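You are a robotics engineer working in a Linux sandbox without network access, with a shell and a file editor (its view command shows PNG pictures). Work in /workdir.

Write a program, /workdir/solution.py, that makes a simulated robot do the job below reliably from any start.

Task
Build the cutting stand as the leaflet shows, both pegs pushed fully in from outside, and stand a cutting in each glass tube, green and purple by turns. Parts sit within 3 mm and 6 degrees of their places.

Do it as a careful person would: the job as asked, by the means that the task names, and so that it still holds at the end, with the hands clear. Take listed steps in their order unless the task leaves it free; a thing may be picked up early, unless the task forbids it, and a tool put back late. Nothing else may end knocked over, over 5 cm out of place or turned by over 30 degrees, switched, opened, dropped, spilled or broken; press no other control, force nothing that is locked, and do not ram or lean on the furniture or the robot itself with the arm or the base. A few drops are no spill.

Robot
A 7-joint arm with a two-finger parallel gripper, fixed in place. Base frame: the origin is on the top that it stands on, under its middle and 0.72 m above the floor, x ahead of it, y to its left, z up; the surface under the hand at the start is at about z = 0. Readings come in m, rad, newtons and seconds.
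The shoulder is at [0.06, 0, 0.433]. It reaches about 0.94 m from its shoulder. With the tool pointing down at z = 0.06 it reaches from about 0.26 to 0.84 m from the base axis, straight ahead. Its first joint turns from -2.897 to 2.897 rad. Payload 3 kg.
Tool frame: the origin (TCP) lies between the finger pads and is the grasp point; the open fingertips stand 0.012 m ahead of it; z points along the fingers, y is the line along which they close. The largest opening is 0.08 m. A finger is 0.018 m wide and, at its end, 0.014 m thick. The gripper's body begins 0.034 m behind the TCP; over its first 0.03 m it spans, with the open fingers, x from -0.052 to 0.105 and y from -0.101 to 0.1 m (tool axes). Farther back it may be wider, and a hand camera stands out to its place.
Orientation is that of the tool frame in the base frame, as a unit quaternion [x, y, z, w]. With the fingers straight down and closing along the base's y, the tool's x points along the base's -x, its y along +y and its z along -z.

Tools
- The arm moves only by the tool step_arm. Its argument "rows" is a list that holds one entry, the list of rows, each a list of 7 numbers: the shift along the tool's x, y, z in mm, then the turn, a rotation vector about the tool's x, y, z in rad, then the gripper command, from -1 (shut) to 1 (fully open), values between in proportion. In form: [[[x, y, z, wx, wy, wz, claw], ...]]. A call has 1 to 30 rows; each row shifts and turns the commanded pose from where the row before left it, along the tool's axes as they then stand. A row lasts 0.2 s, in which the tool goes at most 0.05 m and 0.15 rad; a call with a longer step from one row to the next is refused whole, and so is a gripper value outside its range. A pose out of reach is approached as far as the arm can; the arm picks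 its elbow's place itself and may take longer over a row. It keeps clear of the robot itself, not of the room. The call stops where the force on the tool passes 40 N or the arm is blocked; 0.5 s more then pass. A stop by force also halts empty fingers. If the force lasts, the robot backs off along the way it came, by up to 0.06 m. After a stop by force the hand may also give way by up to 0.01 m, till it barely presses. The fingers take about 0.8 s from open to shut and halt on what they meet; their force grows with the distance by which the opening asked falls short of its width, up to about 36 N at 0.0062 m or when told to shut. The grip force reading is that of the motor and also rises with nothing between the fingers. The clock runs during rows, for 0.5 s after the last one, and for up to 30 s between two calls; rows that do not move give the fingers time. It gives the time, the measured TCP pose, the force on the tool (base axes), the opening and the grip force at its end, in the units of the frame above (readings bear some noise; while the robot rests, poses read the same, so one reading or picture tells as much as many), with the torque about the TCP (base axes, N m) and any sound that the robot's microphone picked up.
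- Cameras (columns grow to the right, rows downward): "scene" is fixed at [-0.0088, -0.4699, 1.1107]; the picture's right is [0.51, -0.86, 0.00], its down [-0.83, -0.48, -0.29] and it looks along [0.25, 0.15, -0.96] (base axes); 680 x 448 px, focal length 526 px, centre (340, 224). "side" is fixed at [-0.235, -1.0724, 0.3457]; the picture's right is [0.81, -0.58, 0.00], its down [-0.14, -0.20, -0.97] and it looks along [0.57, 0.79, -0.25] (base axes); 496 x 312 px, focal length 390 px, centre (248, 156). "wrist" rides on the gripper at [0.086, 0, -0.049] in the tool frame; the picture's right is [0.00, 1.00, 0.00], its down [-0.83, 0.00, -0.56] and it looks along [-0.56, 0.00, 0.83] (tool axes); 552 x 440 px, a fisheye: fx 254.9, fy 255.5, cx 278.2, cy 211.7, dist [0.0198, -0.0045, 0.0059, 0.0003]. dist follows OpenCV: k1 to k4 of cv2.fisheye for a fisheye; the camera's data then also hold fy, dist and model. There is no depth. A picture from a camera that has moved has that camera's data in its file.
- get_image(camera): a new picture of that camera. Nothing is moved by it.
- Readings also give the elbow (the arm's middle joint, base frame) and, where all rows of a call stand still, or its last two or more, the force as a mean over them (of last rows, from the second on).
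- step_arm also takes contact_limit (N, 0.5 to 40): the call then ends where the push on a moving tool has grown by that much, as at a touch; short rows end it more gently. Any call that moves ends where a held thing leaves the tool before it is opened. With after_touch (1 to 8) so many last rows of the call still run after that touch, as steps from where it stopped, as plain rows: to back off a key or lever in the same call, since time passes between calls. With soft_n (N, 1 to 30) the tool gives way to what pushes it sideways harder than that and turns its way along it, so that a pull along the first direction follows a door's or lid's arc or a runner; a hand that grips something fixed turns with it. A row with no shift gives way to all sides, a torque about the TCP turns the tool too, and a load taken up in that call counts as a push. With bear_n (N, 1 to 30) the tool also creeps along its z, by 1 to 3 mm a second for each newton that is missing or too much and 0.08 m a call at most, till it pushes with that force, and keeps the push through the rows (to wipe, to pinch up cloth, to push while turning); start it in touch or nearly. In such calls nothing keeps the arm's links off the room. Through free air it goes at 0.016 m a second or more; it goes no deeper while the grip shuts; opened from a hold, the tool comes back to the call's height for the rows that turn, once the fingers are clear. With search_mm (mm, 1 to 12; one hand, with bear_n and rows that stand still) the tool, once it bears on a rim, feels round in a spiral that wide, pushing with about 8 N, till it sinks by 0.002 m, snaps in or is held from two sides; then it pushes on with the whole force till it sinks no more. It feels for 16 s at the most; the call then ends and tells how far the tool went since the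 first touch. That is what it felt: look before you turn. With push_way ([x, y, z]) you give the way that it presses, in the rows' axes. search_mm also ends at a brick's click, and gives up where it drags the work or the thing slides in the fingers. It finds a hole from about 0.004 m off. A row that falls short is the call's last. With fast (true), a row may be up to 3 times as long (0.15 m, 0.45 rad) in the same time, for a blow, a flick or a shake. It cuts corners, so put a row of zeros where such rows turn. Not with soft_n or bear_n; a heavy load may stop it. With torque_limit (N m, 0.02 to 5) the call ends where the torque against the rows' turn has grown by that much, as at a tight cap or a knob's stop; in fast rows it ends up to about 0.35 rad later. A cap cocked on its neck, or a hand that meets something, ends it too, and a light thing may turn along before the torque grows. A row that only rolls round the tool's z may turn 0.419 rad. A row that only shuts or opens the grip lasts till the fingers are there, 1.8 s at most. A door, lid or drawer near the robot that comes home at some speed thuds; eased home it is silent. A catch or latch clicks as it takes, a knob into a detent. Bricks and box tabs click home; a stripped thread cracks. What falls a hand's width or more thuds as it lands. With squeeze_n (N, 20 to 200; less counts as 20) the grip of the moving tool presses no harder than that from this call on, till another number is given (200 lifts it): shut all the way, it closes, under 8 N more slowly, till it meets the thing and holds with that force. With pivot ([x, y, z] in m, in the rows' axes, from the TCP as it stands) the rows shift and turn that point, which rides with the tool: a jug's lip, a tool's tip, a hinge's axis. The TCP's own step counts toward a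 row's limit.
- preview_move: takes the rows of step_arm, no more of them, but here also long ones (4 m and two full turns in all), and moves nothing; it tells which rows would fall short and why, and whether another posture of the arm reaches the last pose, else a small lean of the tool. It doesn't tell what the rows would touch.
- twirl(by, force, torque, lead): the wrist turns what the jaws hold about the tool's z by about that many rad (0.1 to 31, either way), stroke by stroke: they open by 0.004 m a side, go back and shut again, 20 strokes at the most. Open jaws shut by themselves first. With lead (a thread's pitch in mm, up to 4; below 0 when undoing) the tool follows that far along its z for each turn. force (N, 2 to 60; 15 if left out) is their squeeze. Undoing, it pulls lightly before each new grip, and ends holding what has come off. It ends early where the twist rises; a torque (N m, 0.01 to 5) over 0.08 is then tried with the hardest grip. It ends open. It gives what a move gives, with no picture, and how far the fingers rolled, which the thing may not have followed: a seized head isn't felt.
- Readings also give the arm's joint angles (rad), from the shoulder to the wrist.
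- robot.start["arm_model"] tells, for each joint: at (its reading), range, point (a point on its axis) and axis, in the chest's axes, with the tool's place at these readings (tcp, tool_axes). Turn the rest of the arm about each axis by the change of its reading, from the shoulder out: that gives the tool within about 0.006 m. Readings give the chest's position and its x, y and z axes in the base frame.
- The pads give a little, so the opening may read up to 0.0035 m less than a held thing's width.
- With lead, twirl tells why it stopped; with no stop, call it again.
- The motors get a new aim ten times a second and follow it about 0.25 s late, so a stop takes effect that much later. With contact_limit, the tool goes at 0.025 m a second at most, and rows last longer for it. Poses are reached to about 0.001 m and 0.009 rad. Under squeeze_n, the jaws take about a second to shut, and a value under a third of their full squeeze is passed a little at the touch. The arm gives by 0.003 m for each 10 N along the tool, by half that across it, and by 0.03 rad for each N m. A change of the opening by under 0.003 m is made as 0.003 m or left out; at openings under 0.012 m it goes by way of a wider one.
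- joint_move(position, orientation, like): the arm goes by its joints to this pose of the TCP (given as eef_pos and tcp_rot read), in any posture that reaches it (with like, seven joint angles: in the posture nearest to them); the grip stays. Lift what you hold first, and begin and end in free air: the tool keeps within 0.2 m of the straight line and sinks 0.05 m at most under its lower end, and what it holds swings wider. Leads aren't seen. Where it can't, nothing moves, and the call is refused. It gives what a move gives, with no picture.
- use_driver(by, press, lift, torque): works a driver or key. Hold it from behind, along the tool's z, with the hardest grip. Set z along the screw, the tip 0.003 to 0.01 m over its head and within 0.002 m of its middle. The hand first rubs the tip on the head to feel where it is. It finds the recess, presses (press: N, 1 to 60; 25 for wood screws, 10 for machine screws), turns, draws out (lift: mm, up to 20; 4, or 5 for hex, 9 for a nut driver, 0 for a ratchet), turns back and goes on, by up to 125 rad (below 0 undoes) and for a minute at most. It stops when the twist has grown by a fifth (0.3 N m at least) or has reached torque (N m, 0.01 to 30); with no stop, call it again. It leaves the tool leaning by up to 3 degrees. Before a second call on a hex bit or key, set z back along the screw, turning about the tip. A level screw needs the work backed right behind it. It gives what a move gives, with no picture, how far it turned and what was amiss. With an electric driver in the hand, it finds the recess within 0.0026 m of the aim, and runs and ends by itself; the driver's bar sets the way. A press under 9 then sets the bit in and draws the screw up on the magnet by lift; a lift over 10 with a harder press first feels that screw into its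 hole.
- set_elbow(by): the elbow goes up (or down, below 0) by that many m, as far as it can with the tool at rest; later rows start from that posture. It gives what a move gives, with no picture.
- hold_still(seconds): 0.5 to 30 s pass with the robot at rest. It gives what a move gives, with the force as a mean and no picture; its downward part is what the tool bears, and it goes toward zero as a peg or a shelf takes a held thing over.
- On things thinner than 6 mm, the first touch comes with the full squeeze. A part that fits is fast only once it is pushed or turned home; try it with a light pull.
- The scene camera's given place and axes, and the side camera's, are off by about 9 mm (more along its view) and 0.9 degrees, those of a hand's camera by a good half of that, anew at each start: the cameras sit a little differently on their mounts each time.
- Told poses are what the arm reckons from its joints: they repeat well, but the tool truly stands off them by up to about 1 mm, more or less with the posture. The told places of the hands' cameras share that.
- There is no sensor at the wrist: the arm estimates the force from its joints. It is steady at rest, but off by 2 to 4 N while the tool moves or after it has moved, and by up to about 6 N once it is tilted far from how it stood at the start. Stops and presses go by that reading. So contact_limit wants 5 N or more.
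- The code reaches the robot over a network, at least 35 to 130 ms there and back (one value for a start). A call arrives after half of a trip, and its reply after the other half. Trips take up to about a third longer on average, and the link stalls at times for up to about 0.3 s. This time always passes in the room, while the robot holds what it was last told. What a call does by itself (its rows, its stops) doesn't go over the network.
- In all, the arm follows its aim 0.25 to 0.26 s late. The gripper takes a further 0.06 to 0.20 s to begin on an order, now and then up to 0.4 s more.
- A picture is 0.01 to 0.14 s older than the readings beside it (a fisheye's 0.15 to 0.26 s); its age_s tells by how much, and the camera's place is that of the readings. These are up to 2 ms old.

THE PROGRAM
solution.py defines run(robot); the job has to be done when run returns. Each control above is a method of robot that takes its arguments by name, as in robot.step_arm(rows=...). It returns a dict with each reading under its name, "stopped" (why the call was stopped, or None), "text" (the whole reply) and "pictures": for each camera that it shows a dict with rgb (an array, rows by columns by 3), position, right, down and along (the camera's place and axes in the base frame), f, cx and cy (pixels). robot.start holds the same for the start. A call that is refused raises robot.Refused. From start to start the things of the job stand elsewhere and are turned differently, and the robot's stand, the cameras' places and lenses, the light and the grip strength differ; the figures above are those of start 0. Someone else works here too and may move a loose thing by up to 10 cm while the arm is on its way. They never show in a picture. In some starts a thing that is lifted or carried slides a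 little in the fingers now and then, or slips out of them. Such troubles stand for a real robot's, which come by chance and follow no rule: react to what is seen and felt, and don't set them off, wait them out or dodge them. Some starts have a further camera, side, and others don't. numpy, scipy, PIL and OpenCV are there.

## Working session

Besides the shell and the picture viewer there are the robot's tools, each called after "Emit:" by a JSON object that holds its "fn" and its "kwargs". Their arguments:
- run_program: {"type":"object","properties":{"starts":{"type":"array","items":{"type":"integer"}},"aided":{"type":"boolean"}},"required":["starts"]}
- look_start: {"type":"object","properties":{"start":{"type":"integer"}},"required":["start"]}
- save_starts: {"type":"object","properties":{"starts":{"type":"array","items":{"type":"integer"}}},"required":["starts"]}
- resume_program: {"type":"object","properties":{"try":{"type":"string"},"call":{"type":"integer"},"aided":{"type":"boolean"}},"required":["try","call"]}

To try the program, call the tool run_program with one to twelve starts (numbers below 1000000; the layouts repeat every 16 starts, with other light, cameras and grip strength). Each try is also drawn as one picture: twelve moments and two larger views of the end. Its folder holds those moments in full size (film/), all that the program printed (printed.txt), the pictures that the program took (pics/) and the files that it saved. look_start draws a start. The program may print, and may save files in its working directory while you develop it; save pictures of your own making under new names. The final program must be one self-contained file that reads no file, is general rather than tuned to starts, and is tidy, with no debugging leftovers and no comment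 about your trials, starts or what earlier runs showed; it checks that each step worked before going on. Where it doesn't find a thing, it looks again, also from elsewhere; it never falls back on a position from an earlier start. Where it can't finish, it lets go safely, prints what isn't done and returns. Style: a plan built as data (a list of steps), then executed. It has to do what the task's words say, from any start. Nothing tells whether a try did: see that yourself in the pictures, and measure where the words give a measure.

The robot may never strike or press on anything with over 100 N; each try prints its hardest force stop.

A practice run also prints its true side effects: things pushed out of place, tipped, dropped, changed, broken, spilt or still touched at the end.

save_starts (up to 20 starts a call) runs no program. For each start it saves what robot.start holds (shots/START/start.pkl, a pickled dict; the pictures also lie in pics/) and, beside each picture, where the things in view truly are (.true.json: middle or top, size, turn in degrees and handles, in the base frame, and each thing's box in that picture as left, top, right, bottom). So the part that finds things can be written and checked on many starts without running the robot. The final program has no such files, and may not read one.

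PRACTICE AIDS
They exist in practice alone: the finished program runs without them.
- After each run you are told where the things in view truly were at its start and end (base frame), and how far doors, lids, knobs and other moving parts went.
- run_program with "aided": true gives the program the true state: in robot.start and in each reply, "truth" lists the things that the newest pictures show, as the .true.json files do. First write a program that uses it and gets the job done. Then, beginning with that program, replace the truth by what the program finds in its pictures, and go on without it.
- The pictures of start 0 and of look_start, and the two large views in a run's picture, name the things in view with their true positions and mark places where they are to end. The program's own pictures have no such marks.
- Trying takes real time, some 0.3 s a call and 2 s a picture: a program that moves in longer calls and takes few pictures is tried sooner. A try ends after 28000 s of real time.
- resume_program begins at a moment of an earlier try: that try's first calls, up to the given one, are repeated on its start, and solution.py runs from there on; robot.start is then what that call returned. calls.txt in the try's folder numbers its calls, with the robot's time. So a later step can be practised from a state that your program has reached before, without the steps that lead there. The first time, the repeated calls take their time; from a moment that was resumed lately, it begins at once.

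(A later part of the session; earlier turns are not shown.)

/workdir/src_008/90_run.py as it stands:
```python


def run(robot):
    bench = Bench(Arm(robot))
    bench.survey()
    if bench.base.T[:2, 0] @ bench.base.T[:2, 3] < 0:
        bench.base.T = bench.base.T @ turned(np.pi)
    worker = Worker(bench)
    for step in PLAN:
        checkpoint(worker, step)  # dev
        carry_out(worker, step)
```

```bash
cd /workdir && cat src/80_job.py src/90_run.py
```

```text
# ---------------------------------------------------------------- building the stand

# A mouth that a part's tips have to get into, in mm: how far before the part's place it lies, how far before it the
# part is lined up, how far past it the part is then sent, how far past it a tip must get to count as in, and the play
# in the two directions across the way. Where the play is least, the tries are set off along a spiral with this stride.
Gate = collections.namedtuple("Gate", "mouth hover plunge passed play stride tries")
PECKS = [0.6 * np.sqrt(k) * heading(2.4 * k)[:2] for k in [0, *range(20)]]
PEG_TILT = spot(24, 0, 0) @ pose(turn=3 * DEG * EY) @ spot(-24, 0, 0)       # head up, as the end leans under the push
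PEG_OUT = 1.2 * MM      # a peg that stands out farther is pressed again


def posed(goal, tips, shifts, lead):
    """The goal, turned and shifted so that its tips are off by these shifts; the leading tip exactly so."""
    points = carry(goal, tips)
    span = points[-1] - points[0]
    turn = np.cross(span, shifts[-1] - shifts[0]) / max(span @ span, 1e-9)
    return pose(points[lead] + shifts[lead], turn) @ pose(-points[lead]) @ goal


def seat_of(step, kind, base):
    """The poses in which a part fills a step's place, and the way there, in the base frame."""
    if kind == "peg":
        turns = pose(turn=np.outer(np.arange(4) * np.pi / 2, EX))
    else:
        turns = turned(np.arange(0, 360, 15 if kind == "tube" else 180) * DEG)

    def rigid(grip):
        return base @ step.place @ turns, np.zeros(len(turns))

    def dropped(grip):
        """A cutting is let go with the fingers over the tube's rim, and best with its wide leaves across the stand."""
        low = grip.T[2, 3] / MM - fingertip(np.arccos(-grip.T[2, 2]) / DEG)
        ups, yaws = (a.ravel() for a in np.meshgrid(max(TUBE_LENGTH + 2 - low, 0) + np.array([0, 25]),
                                                    np.arange(24) * 15 * DEG - np.arctan2(-grip.T[0, 1], grip.T[1, 1])))
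        return base @ step.place @ pose(np.outer(ups * MM, EZ), np.outer(yaws, EZ)), ups / 40 + 1.5 * np.sin(yaws) ** 2

    return Seat(dropped if kind == "cutting" else rigid, list(np.array(step.way) * MM @ base[:3, :3].T))


@functools.lru_cache(None)
def pushes():
    """Poses of the shut hand, in a peg's axes, in which a fingertip lies against its head."""
    found, fingers = [], np.array(list(itertools.product((-9.5, 9.5), (-14, 14), [12]))) * MM
    for yaw, tilt, roll in itertools.product(range(0, 360, 90), range(-15, 61, 15), steps(45, 15)):
        T = pose(turn=-tilt * DEG * EY) @ frame((0, 0, 0), -EZ, heading(yaw * DEG))
        corners = carry(T, fingers)
        T = moved(T, np.array([-16 + 10 * min(tilt * DEG, 0), 0, -3.5 * (tilt <= 0)]) * MM - corners[np.argmax(corners[:, 0])] * [1, 0, 1])
        found.append(Grip(pose(turn=roll * DEG * EX) @ T, 0.0, 0.0, 0.0))
    return found


class Builder(Handler):
    """The actions that the plan is made of."""

    def __init__(self, bench):
        super().__init__(bench)
        self.origins = {}       # where the things that may be slid aside stood at first
        self.fumbles = 0        # how often the part in the hand has failed to go in

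    def survey(self, step):
        self.bench.survey()

    def make_room(self, step):
        """Slides the base or the tray a little away from the robot if it stands too near for the hand to work there."""
        self.tidy_up()
        body = getattr(self.bench, step.part)
        if body not in self.origins:
            self.origins[body] = self.bench.levelled(body)
        for _ in range(2):
            slide = Planner(self.bench, body).elbow_room(self.origins[body], step.place)
            if slide:
                self.drag(body, slide)
                self.tidy_up()

    def occupant(self, step):
        """The part that has been put at a step's place, if any."""
        return next((part for part, home in self.homes.items()
                     if part.name == step.part and np.linalg.norm((home - step.place)[:3, 3]) < 0.015), None)

    def misses(self, goal):
        """How far the held part's tips are from where they'd be at a goal, in the base's axes."""
        tips = np.array(TIPS[self.part.kind]) * MM
        return carry(inv(self.stand) @ self.part.at(), tips) - carry(goal, tips)

    def tool_for(self, goal):
        """The tool's pose that has the held part at a goal in the base's axes."""
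        return self.base.T @ goal @ inv(self.part.T)

    def line_up_at(self, goal, lead, axis, tolerances):
        """Brings the held part to a goal in free air, till the picture shows its leading tip there."""
        tip, axes = np.array(TIPS[self.part.kind][lead]) * MM, self.base.T[:3, :3]
        for _ in range(3):
            self.arm.land(self.tool_for(goal), carry(self.part.T, tip), axes @ axis, tolerances @ axes.T)
            self.measure()
            note("  before", self.misses(goal).ravel() / MM)  # dev
            if np.linalg.norm(tolerances @ self.misses(goal)[lead]) < 1.6:
                break

    def feed(self, goal, axis, gate, aside):
        """Gets the held part's tips through a gate, one after the other. aside keeps where each of them went in."""
        tips = np.array(TIPS[self.part.kind]) * MM
        across = np.array([v for v in np.eye(3) if abs(v @ axis) < 0.5])
        tolerances = across / (0.55 * MM * np.array(gate.play))[:, None]
        strides = np.equal(gate.play, min(gate.play)) * gate.stride * MM
        stroke, centres = (gate.hover + gate.plunge) * MM, aside.copy()
        pecks, waiting = [iter(PECKS[:gate.tries]) for _ in tips], np.ones(len(tips), bool)
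        while waiting.any():
            lead = np.argmin(np.linalg.norm(carry(self.part.T, tips), axis=1) + ~waiting)
            peck = next(pecks[lead], None)
            if peck is None:
                raise Trouble(f"the {self.part.name} doesn't go in")
            aside[lead] = centres[lead] + strides * peck @ across
            heights = (gate.mouth + gate.hover) * MM + stroke * np.where(waiting, np.arange(len(tips)) != lead, -1)
            before = posed(goal, tips, aside + np.outer(heights, axis), lead)
            note("  gate", gate.mouth, "tip", lead, aside[lead] / MM)  # dev
            self.line_up_at(before, lead, axis, tolerances)
            self.glide([moved(self.arm.aim, -stroke * self.base.T[:3, :3] @ axis)], 7)
            self.measure()
            note("  inside", self.misses(moved(goal, gate.mouth * MM * axis)).ravel() / MM)  # dev
            waiting = self.misses(goal) @ axis > (gate.mouth - gate.passed) * MM

    def send_home(self, goal, axis, gates):
        """Feeds the held part through the gates, and on to its goal as far as it goes without force."""
        tips = np.array(TIPS[self.part.kind]) * MM
        aside = np.zeros_like(tips)
        for gate in gates:
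            self.feed(goal, axis, gate, aside)
        if self.part.kind == "cutting":
            sunk = self.glide([moved(self.arm.aim, -(self.misses(goal)[0] @ axis) * EZ)], 7)
            if not sunk and self.misses(goal)[0] @ axis > 0.02:
                raise Trouble("the cutting doesn't go down its tube")
        for _ in range(3 * (self.part.kind not in ("peg", "cutting"))):
            if (self.misses(goal) @ axis).max() < 1.5 * MM:
                break
            self.arm.aim = blend(self.arm.aim, self.arm.T, 0.4)
            self.glide([self.tool_for(posed(goal, tips, aside, 0))], 7)
            self.measure()
            note("  home", self.misses(goal).ravel() / MM)  # dev

    def install(self, step):
        """Puts a part in its place, unless one sits there already."""
        self.tidy_up()
        if self.occupant(step):
            self.inspect(self.occupant(step), step)
            return
        if self.part and self.fumbles > (self.part.kind not in ("peg", "cutting")):
            self.park()
        self.fumbles *= self.part is not None
        kind = next(part.kind for part in self.bench.parts if part.name == step.part)
        if self.base not in self.bench.bodies and not self.bench.search(self.base):
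            raise Trouble("the stand is nowhere to be seen")
        put = self.bring(step.part, seat_of(step, kind, self.base.T))
        part, goal, way = self.part, inv(self.base.T) @ put.goal, np.array(step.way) * MM
        self.bench.go(put.q)
        self.find_stand()
        self.fumbles += 1
        self.way_out = [self.tool_for(moved(goal, shift)) for shift in way[::-1]]
        self.glide(self.way_out[::-1], 10)
        axis = unit(way[-1])
        raised = (goal - step.place)[:3, 3] @ axis / MM
        tilt = step.place @ PEG_TILT @ inv(step.place) if kind == "peg" else np.eye(4)
        self.send_home(tilt @ goal, axis, [gate._replace(mouth=gate.mouth - raised) for gate in step.gates])
        self.release(put.retreat, self.base)
        self.homes[part] = moved(goal, -raised * MM * axis)
        self.leave()
        self.inspect(part, step)

    def sight(self, part, axis):
        """Measures a part on the stand, which may stand out along an axis; gives its match."""
        home, bench, views = self.homes[part], self.bench, []
        for _ in range(3):
            if views or part.kind in ("peg", "cutting"):
                bench.go(bench.vantage(bench.outline(part), 0.2, views, steep=0.3))
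            self.find_stand()
            views.append(self.view)
            if part.kind == "cutting":
                part.T, changes = home, twirls(range(0, 50, 5))
                part.T = home @ changes[likeness(part, changes, views).argmax()]
                match = fit_cutting(part, views, bench.bodies, spread([4, 4, 6], [4, 4, 30]))
            else:
                part.T, outs = home, inv(home) @ pose(np.outer(np.arange(25) * MM, axis)) @ home
                match, _ = track(part, home, PLAY[part.kind], outs, views, bench.bodies)
            note("  sight", part.name, match, show(inv(home) @ part.T))  # dev
            if match.share > 0.55 and match.count >= 10 and len(views) > (part.kind == "cutting"):
                return
        raise self.lose(part, "doesn't show on the stand")

    def inspect(self, part, step):
        """Makes sure that a part sits in its place."""
        axis = unit(step.way[-1])
        self.sight(part, axis)
        tips = np.array(TIPS[part.kind]) * MM
        off = carry(part.T, tips) - carry(self.homes[part], tips)
        if part.kind == "peg":
            self.press(part, step)
        elif part.kind == "cutting":
            mouth = carry(part.T, (TUBE_LENGTH - 3) * MM * EZ) - step.place[:3, 3]
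            if np.linalg.norm(mouth[:2]) > (TUBE_RADIUS + 2) * MM or off[0] @ axis > 0.04:
                raise self.lose(part, "isn't in its tube")
        elif np.linalg.norm(off, axis=1).max() > 2.2 * MM:
            del self.homes[part]
            raise Trouble(f"the {part.name} doesn't sit right")

    def press(self, peg, step):
        """Pushes a peg fully in with a fingertip. A head that hangs before the rail's end is lifted on the way."""
        axis = unit(step.way[-1])
        for beyond in (6, 8, 10, None):
            out = (peg.T - step.place)[:3, 3] @ axis
            note("  peg out", out / MM)  # dev
            if out < PEG_OUT:
                return
            start = [(out + 0.008) * axis + height * EZ for height in (0.035, 0)]
            seat = Seat(lambda grip: ([self.base.T @ step.place], [0.0]), list(start @ self.base.T[:3, :3].T))
            push, put = Planner(self.bench, peg).best_put(pushes(), seat)
            if put is None or beyond is None:
                break
            self.come(put.q, 0.0)
            self.find_stand()
            up = (out > 0.011) * 0.003 * EZ
            shifts = start + [(out - 0.003) * axis, (out - 0.004) * axis + up, up - beyond * MM * axis]
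            tools = [self.base.T @ moved(step.place, shift) @ push.T for shift in shifts]
            self.way_out = tools[1::-1]
            self.glide(tools, 10)
            self.leave()
            self.sight(peg, axis)
        raise Trouble("the peg doesn't go fully in")


# ---------------------------------------------------------------- the plan

# A step: what it's called, its action, the part, the part's place in the base's axes, the way there as shifts in mm,
# and the gates on that way.
Step = collections.namedtuple("Step", "text action part place way gates", defaults=[None] * 4)


def snug(mouth, play):
    """The gate of a wooden joint."""
    return Gate(mouth, 3.5, 5, 2.5, play, min(play), 20)


LOCK_RAIL = [Step("peg fully in its end", Builder.install, "peg", spot(side * 123.9, 0, PEG_HEIGHT, 90 + 90 * side),
                  [(side * 34, 0, 35), (side * 34, 0, 0)],
                  [Gate(24, 4, 12, 3.5, (0.9, 0.9), 1.5, 7), Gate(14, 3, 16, 4, (0.9, 0.9), 0.9, 5)])
             for side in (1, -1)]
STAND_CUTTINGS = [Step(f"{colour} cutting in tube {tube + 1}", Builder.install, f"{colour} cutting",
                       spot(-HOLES[tube], 0, 4 - CUP_DEPTH), [(0, 0, 135)], [Gate(TUBE_LENGTH - 4, 12, 20, 10, (4, 4), 5, 6)])
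                  for tube, colour in enumerate(("green", "purple", "green", "purple", "green"))]

# The stages in their order; within a stage, a step that fails is tried again after the others.
PLAN = [
    [Step("survey of the table", Builder.survey)],
    [Step("room round the base", Builder.make_room, "base", [(-170, 0), (0, 0), (170, 0)])],
    [Step("end in the base", Builder.install, "end", spot(x, 0, 0), [(0, 0, 50)], [snug(TENON, (0.6, 0.6))])
     for x in (END_AT, -END_AT)],
    [Step("room round the tray", Builder.make_room, "tray", [(-112, -92), (-67, -92), (-40, 0), (40, 0), (-40, 87), (40, 87)])],
    [Step("lower rail on the ends", Builder.install, "lower rail", spot(0, 0, LOW_SEAT + 5), [(0, 0, 105)],
          [snug(END_TOP - LOW_SEAT, (0.55, 3)), snug(TOP_SEAT - LOW_SEAT, (2, 0.45))])],
    [Step("top rail on the ends", Builder.install, "top rail", spot(0, 0, TOP_SEAT + 5), [(0, 0, 63)],
          [snug(END_TOP - TOP_SEAT, (0.55, 1.5))])],
    LOCK_RAIL,
    [Step(f"tube {tube + 1} in the stand", Builder.install, "tube", spot(-x, 0, -CUP_DEPTH), [(0, 0, 135)],
          [Gate(seat + 5, 11, 8, 4, (1.2, 1.2), 2, 14) for seat in (TOP_SEAT, LOW_SEAT)])
     for tube, x in enumerate(HOLES)],
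    STAND_CUTTINGS,
    LOCK_RAIL + STAND_CUTTINGS,
]
TRIES = 5


def work_through(stage, builder):
    """Carries out the steps of a stage; gives those that failed for good."""
    queue, failed = collections.deque((step, 1) for step in stage), []
    while queue:
        step, tries = queue.popleft()
        checkpoint(builder, step)  # dev
        try:
            step.action(builder, step)
        except builder.arm.mishaps as trouble:
            isinstance(trouble, Trouble) or print(_tb.format_exc())  # dev
            print(f"{step.text}: {trouble}")
            if tries < TRIES:
                queue.append((step, tries + 1))
            else:
                failed.append(step)
    return failed


def run(robot):
    builder = Builder(Bench(Arm(robot)))
    for index, stage in enumerate(PLAN):
        failed = work_through(stage, builder)
        if failed:
            builder.let_go()
            undone = failed + [step for later in PLAN[index + 1:-1] for step in later]
            print("Not done: " + "; ".join(step.text for step in undone))
            break
    else:
        print("The stand is built, with a cutting in each tube.")
```

```bash
cd /workdir && cat src/20_vision.py
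```

```text
# ---------------------------------------------------------------- pictures

CAMERA = pose([0.086, 0, -0.0489]) @ pose(turn=-34.22 * DEG * EY) @ pose(turn=90 * DEG * EZ)


class Mount:
    """How a camera truly sits, as against what is told of it."""

    def __init__(self):
        self.T = np.eye(4)


class View:
    """One picture, with its camera's pose and lens, and the pose and opening of the hand when it was taken."""

    def __init__(self, picture, mount, tool, opening):
        self.rgb = np.asarray(picture["rgb"])[..., :3].astype(np.float32)
        self.told = frame(picture["position"], picture["along"], np.asarray(picture["right"], float))
        self.mount, self.tool = mount, tool
        self.focal = np.array([picture["f"], picture.get("fy", picture["f"])], float)
        self.centre = np.array([picture["cx"], picture["cy"]], float)
        self.dist = picture["dist"] if picture.get("model") == "fisheye" else None
        self.size = np.array(self.rgb.shape[1::-1])
        on_hand = gap(self.told, tool @ CAMERA)[0] < 0.02
        self.hand = Body("hand", hand_shape(opening, camera=not on_hand))
        if on_hand:
            self.tool = tool.copy()
            self.tool[:3, :3] = self.told[:3, :3] @ CAMERA[:3, :3].T
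            self.told = self.tool @ CAMERA

    def imagined(self, tool):
        """The hand camera's view from another pose of the tool, without a picture."""
        view = copy.copy(self)
        view.tool, view.told = tool, tool @ CAMERA
        return view

    @property
    def T(self):
        return self.told @ self.mount.T

    @property
    def eye(self):
        return self.T[:3, 3]

    def _bend(self, angle):
        return np.polyval(list(self.dist[::-1]) + [1], np.minimum(angle, 1.3) ** 2)

    def project(self, points):
        T = self.T
        c = (points - T[:3, 3]) @ T[:3, :3]
        if self.dist is None:
            return self.centre + self.focal * c[..., :2] / np.maximum(c[..., 2:], 1e-6)
        off = np.maximum(np.hypot(c[..., :1], c[..., 1:2]), 1e-9)
        angle = np.arctan2(off, c[..., 2:])
        return self.centre + self.focal * c[..., :2] * (angle * self._bend(angle) / off)

    def rays(self, pixels):
        """Directions in the base frame."""
        p = (np.asarray(pixels, float) - self.centre) / self.focal
        if self.dist is None:
            return unit(np.concatenate([p, np.ones_like(p[..., :1])], -1)) @ self.T[:3, :3].T
        off = np.maximum(np.linalg.norm(p, axis=-1, keepdims=True), 1e-9)
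        angle = off
        for _ in range(6):
            angle = off / self._bend(angle)
        return np.concatenate([p * np.sin(angle) / off, np.cos(angle)], -1) @ self.T[:3, :3].T

    def on_level(self, pixels, height):
        rays = self.rays(pixels)
        return self.eye + rays * ((height - self.eye[2]) / np.minimum(rays[..., 2:], -1e-3))

    def inside(self, pixels, border=4):
        ok = ((pixels > border) & (pixels < self.size - 1 - border)).all(-1)
        if self.dist is not None:
            ok &= np.linalg.norm(pixels - self.centre, axis=-1) < self.size[0] / 2 - 6 - border
        return ok

    def shows(self, points, bodies):
        """Which points are in the picture and not behind the hand or one of these bodies."""
        seen = self.inside(self.project(points))
        for body in [self.hand] + [b for b in bodies if b.shape.opaque]:
            if seen.any():
                back = inv(body.at(self.tool))
                seen[seen] = ~body.shape.hides(carry(back, self.eye), carry(back, points[seen]))
        return seen

    def edges(self, body, bodies):
        """The pieces of a body's edges that should show among these bodies, in the base frame."""
        T = body.at(self.tool)
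        points, outward = body.shape.edges(carry(inv(T), self.eye))
        probes = carry(T, points[:, ::2] + 0.4 * MM * outward[:, None])
        points = carry(T, points)[self.shows(probes.reshape(-1, 3), bodies).reshape(-1, 3).all(1)]
        pixels = self.project(points[:, ::2])
        overgrown = sample(foliage(self), pixels).max(1, initial=0) > 0.6
        return points[(np.linalg.norm(pixels[:, 2] - pixels[:, 0], axis=-1) > 1.2) & ~overgrown]


def sample(image, pixels):
    flat = pixels.reshape(-1, 2).astype(np.float32)
    padded = np.resize(flat, (len(flat) // 1024 + 1, 1024, 2))
    values = cv2.remap(image, padded, None, cv2.INTER_LINEAR, borderMode=cv2.BORDER_REPLICATE)
    return values.reshape((-1,) + image.shape[2:])[:len(flat)].reshape(pixels.shape[:-1] + image.shape[2:])


def edge_map(rgb, blur):
    """Edges as doubled-angle vectors of a length up to one, whichever side is the brighter."""
    smooth = cv2.GaussianBlur(rgb, (0, 0), 0.7)
    gx, gy = (cv2.Sobel(smooth, cv2.CV_32F, dx, 1 - dx, scale=1 / 8) for dx in (1, 0))
    xx, yy, xy = (gx * gx).sum(-1), (gy * gy).sum(-1), (gx * gy).sum(-1)
    faint = 1.5 + 0.035 * cv2.GaussianBlur(smooth.mean(-1), (0, 0), 3)
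    power = np.maximum(xx + yy, 0.8 * cv2.dilate(xx + yy, np.ones((3, 3), np.uint8)))
    return cv2.GaussianBlur(np.dstack([xx - yy, 2 * xy]) / (power + faint ** 2)[..., None], (0, 0), blur)


def doubled(tangent):
    """The doubled-angle vector of the normal to this direction."""
    t = unit(tangent)
    return np.stack([t[..., 1] ** 2 - t[..., 0] ** 2, -2 * t[..., 0] * t[..., 1]], -1)


def thinned(items, most):
    return items[np.linspace(0, len(items) - 1, min(most, len(items))).astype(int)]


def sweep(body, changes, views, bodies):
    """How well a body and its riders match the edges in the views after each of these small changes of its pose."""
    total, count = np.zeros(len(changes)), 0
    for view in views:
        pieces = thinned(np.concatenate([view.edges(b, bodies) for b in bodies if body in b.chain()]), 120)
        if not len(pieces):
            continue
        ends, T = view.project(pieces[:, [0, -1]]), body.at(view.tool)
        moves = T @ changes @ inv(T)
        pixels = view.project(pieces[:, 2] @ moves[:, :3, :3].transpose(0, 2, 1) + moves[:, None, :3, 3])
        match = (sample(edge_map(view.rgb, 1.5), pixels) * doubled(ends[:, 1] - ends[:, 0])).sum(-1)
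        total += (match * view.inside(pixels)).sum(1)
        count += len(pieces)
    return total / max(count, 1)


def scan(members, rests, centre, reach, yaws, views, cell, count=4):
    """The likeliest poses of a group of bodies, the first of which carries the rest, anywhere near a centre.

    rests are the ways in which it may lie, each tried at these yaws and at every cell within reach.
    """
    root, kept = members[0], members[0].T
    middle = np.array([centre[0], centre[1], 0.0])
    size, pad = int(reach / cell), int(0.27 / cell) if len(members) > 1 else int(1.3 * root.shape.radius() / cell) + 2
    across = np.arange(-size - pad, size + pad + 1) * cell
    ground = middle + np.stack(np.broadcast_arrays(across[None, :], across[:, None], 0.0), -1)

    @functools.lru_cache(None)
    def field(view, level):
        pixels = view.project(ground + level * 2 * cell * EZ)
        return cv2.split(edge_map(sample(view.rgb, pixels), 0.7) * view.inside(pixels, 6)[..., None])

    @functools.lru_cache(None)
    def outline(view, rest, sector):
        root.put(pose(middle, sector * 30 * DEG * EZ) @ rests[rest])
        pieces = np.concatenate([view.edges(member, members) for member in members])
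        return carry(inv(root.at()), thinned(pieces, 130)[:, ::2])

    found = []
    for rest, yaw in itertools.product(range(len(rests)), yaws):
        T, total, used = pose(middle, yaw * EZ) @ rests[rest], np.zeros((2 * size + 1,) * 2, np.float32), 0
        for view in views:
            pieces = carry(T, outline(view, rest, round(yaw / (30 * DEG))))
            levels = np.round(pieces[:, 1, 2] / (2 * cell))
            sight = pieces - view.eye
            flat = view.eye + sight * ((levels[:, None] * 2 * cell - view.eye[2]) / sight[..., 2])[..., None]
            corners = np.round((flat[:, 1, :2] - middle[:2]) / cell).astype(int).clip(-pad, pad) + pad
            for level, (x, y), normal in zip(levels, corners, doubled(flat[:, 2, :2] - flat[:, 0, :2])):
                for plane, share in zip(field(view, int(level)), normal):
                    cv2.scaleAdd(plane[y:y + 2 * size + 1, x:x + 2 * size + 1], share, total, total)
            used += len(pieces)
        for _ in range(count):
            _, best, _, (x, y) = cv2.minMaxLoc(total)
            found.append((best / (used + 10), moved(T, [(x - size) * cell, (y - size) * cell, 0])))
            cv2.circle(total, (x, y), int(0.015 / cell), -1.0, -1)
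    root.T, best = kept, []
    for score, T in sorted(found, key=lambda entry: -entry[0]):
        if len(best) < count and all(gap(T, other)[0] > 0.012 or gap(T, other)[1] > 0.5 for _, other in best):
            best.append((score, T))
    return best


def find_edges(view, points, reach):
    """Looks across each piece of edge; gives its normal, and the offsets and strengths of the best steps."""
    pixels = view.project(points)
    normal = unit(np.gradient(pixels, axis=1))[..., ::-1] * [-1, 1]
    offsets = np.arange(-reach - 1.5, reach + 1.6, 0.5)
    profile = sample(view.rgb, pixels[:, :, None] + offsets[:, None] * normal[:, :, None]).mean(1)
    profile = (profile[:, :-2] + 2 * profile[:, 1:-1] + profile[:, 2:]) / 4
    slope = np.linalg.norm(profile[:, 2:] - profile[:, :-2], axis=-1)
    slope /= 1.5 + 0.035 * profile.mean((1, 2))[:, None]
    left, middle, right = slope[:, :-2], slope[:, 1:-1], slope[:, 2:]
    peak = np.where((middle > left) & (middle >= right), middle, 0)
    where = offsets[3:-3] + 0.25 * (left - right) / np.minimum(left - 2 * middle + right, -1e-6)
    best = np.argsort(-peak, 1)[:, :3]
    peak, where = np.take_along_axis(peak, best, 1), np.take_along_axis(where, best, 1)
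    strength = peak ** 2 / (1 + peak ** 2) * np.sqrt(peak / np.maximum(peak[:, :1], 1e-6))
    return normal[:, 2], np.where(peak > 0, where, 0), strength


def crowded(view, points):
    """Pieces that lie so close beside another that the two blur into one."""
    pixels = view.project(points[:, ::2])
    along, length = unit(pixels[:, 2] - pixels[:, 0]), np.linalg.norm(pixels[:, 2] - pixels[:, 0], axis=-1)
    apart = pixels[None, :, 1] - pixels[:, None, 1]
    across = np.abs(apart[..., 0] * along[:, None, 1] - apart[..., 1] * along[:, None, 0])
    beside = np.abs((apart * along[:, None]).sum(-1)) < 0.7 * length[:, None]
    return (beside & (np.abs(along @ along.T) > 0.9) & (across > 0.6) & (across < 2.8)).any(1)


def spread(shift, turn):
    """Six numbers from shifts in mm and turns in degrees, each one number or three."""
    return np.concatenate([np.broadcast_to(shift, 3) * MM, np.broadcast_to(turn, 3) * DEG])


Match = collections.namedtuple("Match", "share count")


def fit(views, free, bodies, reach=(6, 3, 2)):
    """Moves bodies, with those that ride on them, till their edges lie on the edges in the views.

    free lists (body or mount, expected T, spread), the spread as six numbers in its own axes. Gives for each body
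    that was moved the share of its pieces of edge that were found, and how many of them should show.
    """
    things = [thing for thing, _, _ in free]
    shown = [body for body in bodies if any(link in things for link in body.chain())]
    stiffness = np.concatenate([wide ** -2.0 for _, _, wide in free])
    found = {body: Match(0.0, 0) for body in shown}
    for width in reach:
        rows = []
        for view, (owner, body) in itertools.product(views, enumerate(shown)):
            points = view.edges(body, bodies)
            if not len(points):
                continue
            normal, where, strength = find_edges(view, points, width)
            middle = points[:, 2]
            pull = ((view.project(middle[:, None] + 1e-5 * np.eye(3)) - view.project(middle)[:, None])
                    * normal[:, None]).sum(-1) / 1e-5
            J = np.zeros((len(points), len(things), 6))
            for index, thing in enumerate(things):
                if thing is view.mount or thing in body.chain():
                    T, sign = (view.T, -1) if thing is view.mount else (thing.at(view.tool), 1)
                    own = sign * pull @ T[:3, :3]
                    J[:, index] = np.hstack([own, np.cross(carry(inv(T), middle), own)])
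            trust = np.where(crowded(view, points), 0.15, 1.0)
            rows.append((J.reshape(len(points), -1), where, strength, trust, np.full(len(points), owner)))
        if not rows:
            break
        J, offsets, strengths, trust, owners = (np.concatenate(column) for column in zip(*rows))
        astray = np.concatenate([twist(inv(expected) @ thing.T) for thing, expected, _ in free])
        change = np.zeros(len(stiffness))
        for scale in np.geomspace(max(width / 2, 0.6), max(width / 6, 0.5), 6):
            vote = strengths / (1 + ((offsets - (J @ change)[:, None]) / scale) ** 2) ** 2
            weight = trust * vote.max(1) / max(scale, 0.7) ** 2
            aim = np.take_along_axis(offsets, vote.argmax(1)[:, None], 1)[:, 0]
            change = np.linalg.solve((J.T * weight) @ J + np.diag(stiffness), J.T @ (weight * aim) - stiffness * astray)
        for thing, (shift, turn) in zip(things, change.reshape(-1, 2, 3)):
            thing.T = thing.T @ pose(shift, turn)
        hit = (strengths * (np.abs(offsets - (J @ change)[:, None]) < 1.0)).max(1)
        for owner, body in enumerate(shown):
            mine = trust * (owners == owner)
            found[body] = Match(float(mine @ hit / max(mine.sum(), 1)), int(mine.sum()))
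    return found


def pooled(found):
    count = sum(match.count for match in found.values())
    return Match(sum(match.share * match.count for match in found.values()) / max(count, 1), count)


def mixes(shifts, turns):
    """Every mix of shifts (mm) along the three axes and turns (degrees) about them, the small ones first."""
    x = np.array(list(itertools.product(*map(np.atleast_1d, shifts + turns))), float)
    x = x[np.argsort(((x / np.maximum(np.abs(x).max(0), 1e-9)) ** 2).sum(1), kind="stable")]
    return pose(x[:, :3] * MM, x[:, 3:] * DEG)


def track(body, expected, wide, jumps, views, bodies, riders=(), doubt=0.1):
    """Measures a body that is either near its expected pose or has made one of these jumps from there.

    riders are further entries for fit; a jump has to match better by doubt. Gives the match, and whether it has jumped.
    """
    things = [body] + [thing for thing, _, _ in riders]
    before = [thing.T for thing in things]
    jump = jumps[np.argmax(sweep(body, jumps, views, bodies) * np.linspace(1, 0.85, len(jumps)))]
    trials = []
    for change, least, handicap in ((np.eye(4), 0, 0), (jump, spread(1, 0.6), doubt)):
        for thing, T in zip(things, [before[0] @ change] + before[1:]):
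            thing.T = T
        match = pooled(fit(views, [(body, expected @ change, np.maximum(wide, least)), *riders], bodies, (4, 3, 2, 2)))
        trials.append((match.share * match.count / (match.count + 3) - handicap, match, [thing.T for thing in things]))
    jumped = trials[1][0] > trials[0][0]
    _, match, poses = trials[int(jumped)]
    for thing, T in zip(things, poses):
        thing.T = T
    return match, jumped
```

```bash
cd /workdir && cat src/25_plants.py; cat ed.py lg.sh t22.py t31.py; nproc; free -g; df -h . | tail -1; ls
```

```text
# ---------------------------------------------------------------- cuttings in pictures

LEAVES = np.array([(0, 8, 134), (0, 14, 137), (0, 20, 139), (0, 26, 139), (0, 30, 139), (5, 14, 137), (-5, 14, 137),
                   (3, 22, 139), (-3, 22, 139), (6, -2, 146), (11, -3.5, 149), (0, 6, 153), (0, 0, 142), (0, 0, 150)]) * MM
LEAVES = np.concatenate([LEAVES, LEAVES * [-1, -1, 1]])
SPINE = np.outer(np.arange(1.5, 128, 4), EZ) * MM
BARE = np.array([(0, 0, -7), (0, 0, -4), (0, 0, -1.5), (0, 0, 166)]) * MM     # just past its two ends
HALO = Shape().solid([-6, -6, -4], [6, 6, 130]).solid([-15, -37, 125], [15, 37, 147]).solid([-19, -16, 140], [19, 16, 163])
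PRINTED_PLANTS = Shape().solid([25, -1, 22], [178, 1, 70])
MIDDLE = pose(STEM_LENGTH / 2 * MM * EZ)
OTHER = {"green": "purple", "purple": "green"}


def broad(image, size):
    """The image without its bright features narrower than this."""
    return cv2.morphologyEx(image, cv2.MORPH_OPEN, cv2.getStructuringElement(cv2.MORPH_ELLIPSE, (size | 1, size | 1)))


@functools.lru_cache(32)
def tint(view, colour):
    """How green or how purple each pixel is, from 0 to 1."""
    red, green, blue = cv2.split(cv2.GaussianBlur(view.rgb, (0, 0), 0.6) + 8)
    sign, most = (1, 0.12) if colour == "green" else (-1, 0.05)
    lead = sign * (3 * green - 1.5 * (red + blue)) / (red + green + blue)
    return np.clip((lead - broad(cv2.medianBlur(lead, 5), 15).clip(-0.06, most) - 0.07) / 0.2, 0, 1)


@functools.lru_cache(16)
def foliage(view):
    """How much each pixel is covered by a plant, from 0 to 1."""
    return cv2.dilate(np.maximum(tint(view, "green"), tint(view, "purple")), np.ones((3, 3), np.uint8))


def tinted(view, colour, points, bodies):
    """Which points show in this colour, and which show at all: plants of the other colour hide them too."""
    pixels = view.project(points)
    hit = sample(cv2.dilate(tint(view, colour), np.ones((3, 3), np.uint8)), pixels) > 0.4
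    shown = view.shows(points, bodies) & (hit | (sample(tint(view, OTHER[colour]), pixels) < 0.3))
    return hit & shown, shown


def likeness(cutting, changes, views):
    """How much the views show of a cutting after each of these changes of its pose, summed over its points."""
    total = np.zeros(len(changes))
    for view in views:
        poses, image = cutting.at(view.tool) @ changes, tint(view, cutting.colour)
        spine, leaves, bare = (points @ poses[:, :3, :3].transpose(0, 2, 1) + poses[:, None, :3, 3]
                               for points in (SPINE, LEAVES, BARE))
        side = STEM_RADIUS * MM * unit(np.cross(poses[:, None, :3, 2], spine - view.eye))
        marks = [(leaves, 0.8), (bare, -0.7)] + [(spine + k * side, weight) for k, weight in
                                                 ((-2.1, -0.25), (-0.45, 0.5), (0.45, 0.5), (2.1, -0.25))]
        for points, weight in marks:
            pixels = view.project(points)
            total += weight * (sample(image, pixels) * view.inside(pixels, 0)).sum(1)
    return total


def twirls(shifts):
    """Changes of a cutting's pose: each roll about its stem, with each of these shifts along it, in mm."""
    return mixes([0, 0, list(shifts)], [0, 0, steps(80, 20)])


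def cutting_match(cutting, views, bodies):
    points = np.concatenate([SPINE, LEAVES[::2]])
    hits, shown = np.sum([tinted(v, cutting.colour, carry(cutting.at(v.tool), points), bodies) for v in views], (0, 2))
    return Match(hits / max(shown, 1), int(shown))


def fit_cutting(cutting, views, bodies, wide, about=MIDDLE):
    """Moves a cutting to where the views show it; wide tells how far off it may be, in the axes of about."""
    draw = np.random.default_rng(0)
    mean, scatter = np.zeros(6), np.diag(wide)
    for _ in range(14):
        tries = mean + draw.normal(size=(140, 6)) @ scatter.T
        changes = about @ pose(tries[:, :3], tries[:, 3:]) @ inv(about)
        best = tries[np.argsort(0.15 * ((tries / wide) ** 2).sum(1) - likeness(cutting, changes, views))[:20]]
        scatter = np.linalg.cholesky(0.7 * (best - mean).T @ (best - mean) / len(best) + 0.3 * scatter @ scatter.T)
        mean = best.mean(0)
    cutting.T = cutting.T @ about @ pose(mean[:3], mean[3:]) @ inv(about)
    return cutting_match(cutting, views, bodies)


def stem_shows(cutting, views, bodies, least):
    """Whether a cutting's stem shows in its colour in each view where it should, and in so many at least."""
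    hits, shown = np.array([np.sum(tinted(v, cutting.colour, carry(cutting.at(v.tool), SPINE), bodies), 1) for v in views]).T
    return (shown >= 8).sum() >= least and (hits >= 0.65 * shown)[shown >= 8].all()


def stem_points(colour, views, bodies, centre, reach):
    """Points within reach of a centre where the views agree on a thin thing of this colour, and which views do."""
    points, stems = [], []
    page = inv(next(body for body in bodies if body.name == "leaflet").T)
    for view in views:
        distance, image = np.linalg.norm(centre - view.eye), tint(view, colour)
        thin = image - broad(image, int(3 + 3 * STEM_RADIUS * MM * view.focal[0] / max(distance - 0.08, 0.06)))
        pixels = np.argwhere(thin > 0.2)[:, ::-1]
        printed = PRINTED_PLANTS.hides(carry(page, view.eye), carry(page, view.eye + 2 * view.rays(pixels)))
        thin[tuple(pixels[printed].T[::-1])] = 0
        stems.append(cv2.dilate(thin, np.ones((2, 2), np.uint8)))
        pixels = np.argwhere(thin > 0.45)[:, ::-1]
        pixels = thinned(pixels[view.inside(pixels)], 2500)
        along = np.arange(max(distance - reach, 0.05), distance + reach, 0.003)
        cloud = (view.eye + view.rays(pixels)[:, None] * along[:, None]).reshape(-1, 3)
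        points.append(cloud[(np.abs(cloud[:, 2] - 0.09) < 0.092) & (np.linalg.norm(cloud - centre, axis=1) < reach)])
    points = np.unique(np.round(np.concatenate(points) / 0.002), axis=0) * 0.002
    hits = np.array([sample(thin, view.project(points)) > 0.35 for view, thin in zip(views, stems)])
    points, hits = points[hits.sum(0) >= 2], hits[:, hits.sum(0) >= 2]
    coloured, shown = np.stack([tinted(view, colour, points, bodies) for view in views], 1)
    likely = ((hits & shown).sum(0) >= 2) & (coloured.sum(0) >= 0.74 * shown.sum(0))
    return points[likely], (hits & shown)[:, likely].T


def stem_through(points, votes):
    """A pose whose z axis runs along the best straight row among the points, with its origin in the row's middle."""
    a, b = points[np.random.default_rng(len(points)).choice(len(points), (2, 6000), p=votes ** 3 / sum(votes ** 3))]
    apart = np.abs(np.linalg.norm(b - a, axis=1) - 0.085) < 0.055
    points, votes = thinned(points, 3000), thinned(votes, 3000)
    most, best = 24, None
    for start, end in zip(a[apart][:700], b[apart]):
        offsets = points - (start + end) / 2
        along = offsets @ unit(end - start)
        near = ((offsets ** 2).sum(1) - along ** 2 < 0.0025 ** 2) & (np.abs(along) < 0.1)
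        filled = np.zeros(41)
        np.maximum.at(filled, np.round(along[near] / 0.005).astype(int) + 20, votes[near])
        if filled.sum() > most:
            most, best = filled.sum(), points[near]
    if best is None:
        return None
    axes = np.linalg.svd(best - best.mean(0), full_matrices=False)[2]
    return frame(best.mean(0) + axes[0] * np.percentile((best - best.mean(0)) @ axes[0], [0, 100]).mean(), axes[0], axes[1])


def find_cuttings(colour, views, bodies, centre, reach, likely=()):
    """The cuttings of a colour that the views show near a centre; likely are poses to try first."""
    (points, hits), found, likely = stem_points(colour, views, bodies, centre, reach), [], list(likely)
    slides = np.concatenate([pose(turn=flip * np.pi * EX) @ inv(MIDDLE) @ twirls(range(-52, 53, 4)) for flip in (0, 1)])
    for _ in range(len(likely) + 8):
        if likely:
            line, ways = likely.pop(0), [twirls([0])]
        else:
            line = stem_through(points, hits.sum(1)) if len(points) > 10 else None
            ways = [slides, twirls(range(-16, 17, 2))]
            if line is None:
                break
        cutting = Body(f"{colour} cutting", cutting_shape(), line, kind="cutting", colour=colour)
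        for changes in ways:
            cutting.T = cutting.T @ changes[likeness(cutting, changes, views).argmax()]
            match = fit_cutting(cutting, views, bodies, spread([1.2, 1.2, 2], [1.5, 1.5, 10]))
        own = np.linalg.norm(carry(inv(cutting.T), points)[:, :2], axis=1) < 0.003
        distinct = own.sum() > 20 or len(ways) == 1 and stem_shows(cutting, views, bodies, 3)
        if match.share > 0.78 and match.count > 20 * len(views) and distinct:
            found.append(cutting)
            back = inv(cutting.T)
            for index, view in enumerate(views):
                hits[:, index] &= ~HALO.hides(carry(back, view.eye), carry(back, 3 * points - 2 * view.eye))
        left = (hits.sum(1) >= 2) & (np.linalg.norm(carry(inv(line), points)[:, :2], axis=1) > 0.004)
        points, hits = points[left], hits[left]
    return found
def edit(p,*pairs):
    import glob
    p=glob.glob('/workdir/src/'+p+'*')[0]
    s=open(p).read()
    for a,b in pairs:
        assert s.count(a)==1,(p,a,s.count(a))
        s=s.replace(a,b)
    open(p,'w').write(s)
def between(p,a,b,new):
    import glob
    p=glob.glob('/workdir/src/'+p+'*')[0]
    s=open(p).read()
    assert s.count(a)==1,(p,a,s.count(a))
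    i=s.index(a); j=s.index(b,i) if b else len(s)
    open(p,'w').write(s[:i]+new+s[j:])
#!/bin/bash
# lg.sh run from to : compact log
f=$(ls -d /workdir/runs/$1*|head -1); f=$( [ -f $f/log.txt ] && echo $f/log.txt || echo $f/printed.txt )
sed -E 's/t=[0-9.]+ step_arm stopped: stopped in (row [0-9]+): the force on the tool changed.*got/STOP \1/; s/Match\(share=([0-9]\.[0-9]{1,2})[0-9]*, count=([0-9]+)\)/\1 \2/; s/ +/ /g; s/\[ /[/g; s/ \]/]/g' $f | awk -v a=${2:-0} -v b=${3:-99999} '{ if (match($0,/^ ?\[[0-9]+\]/)) { n=substr($0,RSTART,RLENGTH); gsub(/[^0-9]/,"",n); n+=0 } if (n>=a && n<=b) print }'
from t14 import *
for s in map(int,sys.argv[1:]):
    b=setup(s); print('start',s,show(b.base.T)); dry(b,True)
from t14 import *
from top import top
ims=[]
for s in map(int,sys.argv[1:]):
    b=setup(s); A=b.board.T@turned(np.pi/2)
    im=top(b,xr=(-110,440),yr=(-290,290),res=1.6,label=str(s),axes=A)
    sh=carry(inv(A),SHOULDER); d=unit(sh[:2]-[.1,0]); cv2.arrowedLine(im,(40,300),(int(40-d[1]*30),int(300-d[0]*30)),(255,0,0),2)
    cv2.putText(im,'%.2f'%np.linalg.norm(sh[:2]-[.1,0]),(5,340),0,.5,(255,0,0),1)
    for c in b.parts:
        if c.kind=='cutting':
            T=inv(A)@c.at()
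            for z in (0,.13):
                p=carry(T,[0,0,z])*1e3; cv2.putText(im,'%d'%p[2],(int((290-p[1])/1.6)+4,int((440-p[0])/1.6)+4),0,.4,(255,0,0),1)
    ims.append(im)
save(tile(ims,4),'ov')
2
               total        used        free      shared  buff/cache   available
Mem:               3           0           3           0           0           3
Swap:              0           0           0
/dev/vda        252G  6.4G   75G   8% /
ba0.py
ba1.py
build.sh
cal0.npy
cal7.npy
dev.py
devtail.py
dims.py
dims2.py
dims3.py
ed.py
fit7.pkl
kin.py
lg.sh
lib0.py
mkres.py
ov.py
pics
restore.py
runs
scenecal.pkl
sheet.py
shots
solution.py
src
src_008
start0
t1.py
t10.py
t11.py
t12.py
t13.py
t14.py
t15.py
t16.py
t17.py
t18.py
t19.py
t2.py
t20.py
t21.py
t22.py
t23.py
t24.py
t25.py
t26.py
t27.py
t28.py
t29.py
t3.py
t30.py
t31.py
t32.py
t33.py
t34.py
t35.py
t36.py
t37.py
t4.py
t5.py
t6.py
t7.py
t8.py
t9.py
top.py
util.py
v
x1.py
x2.py
x3.py
x4.py
```

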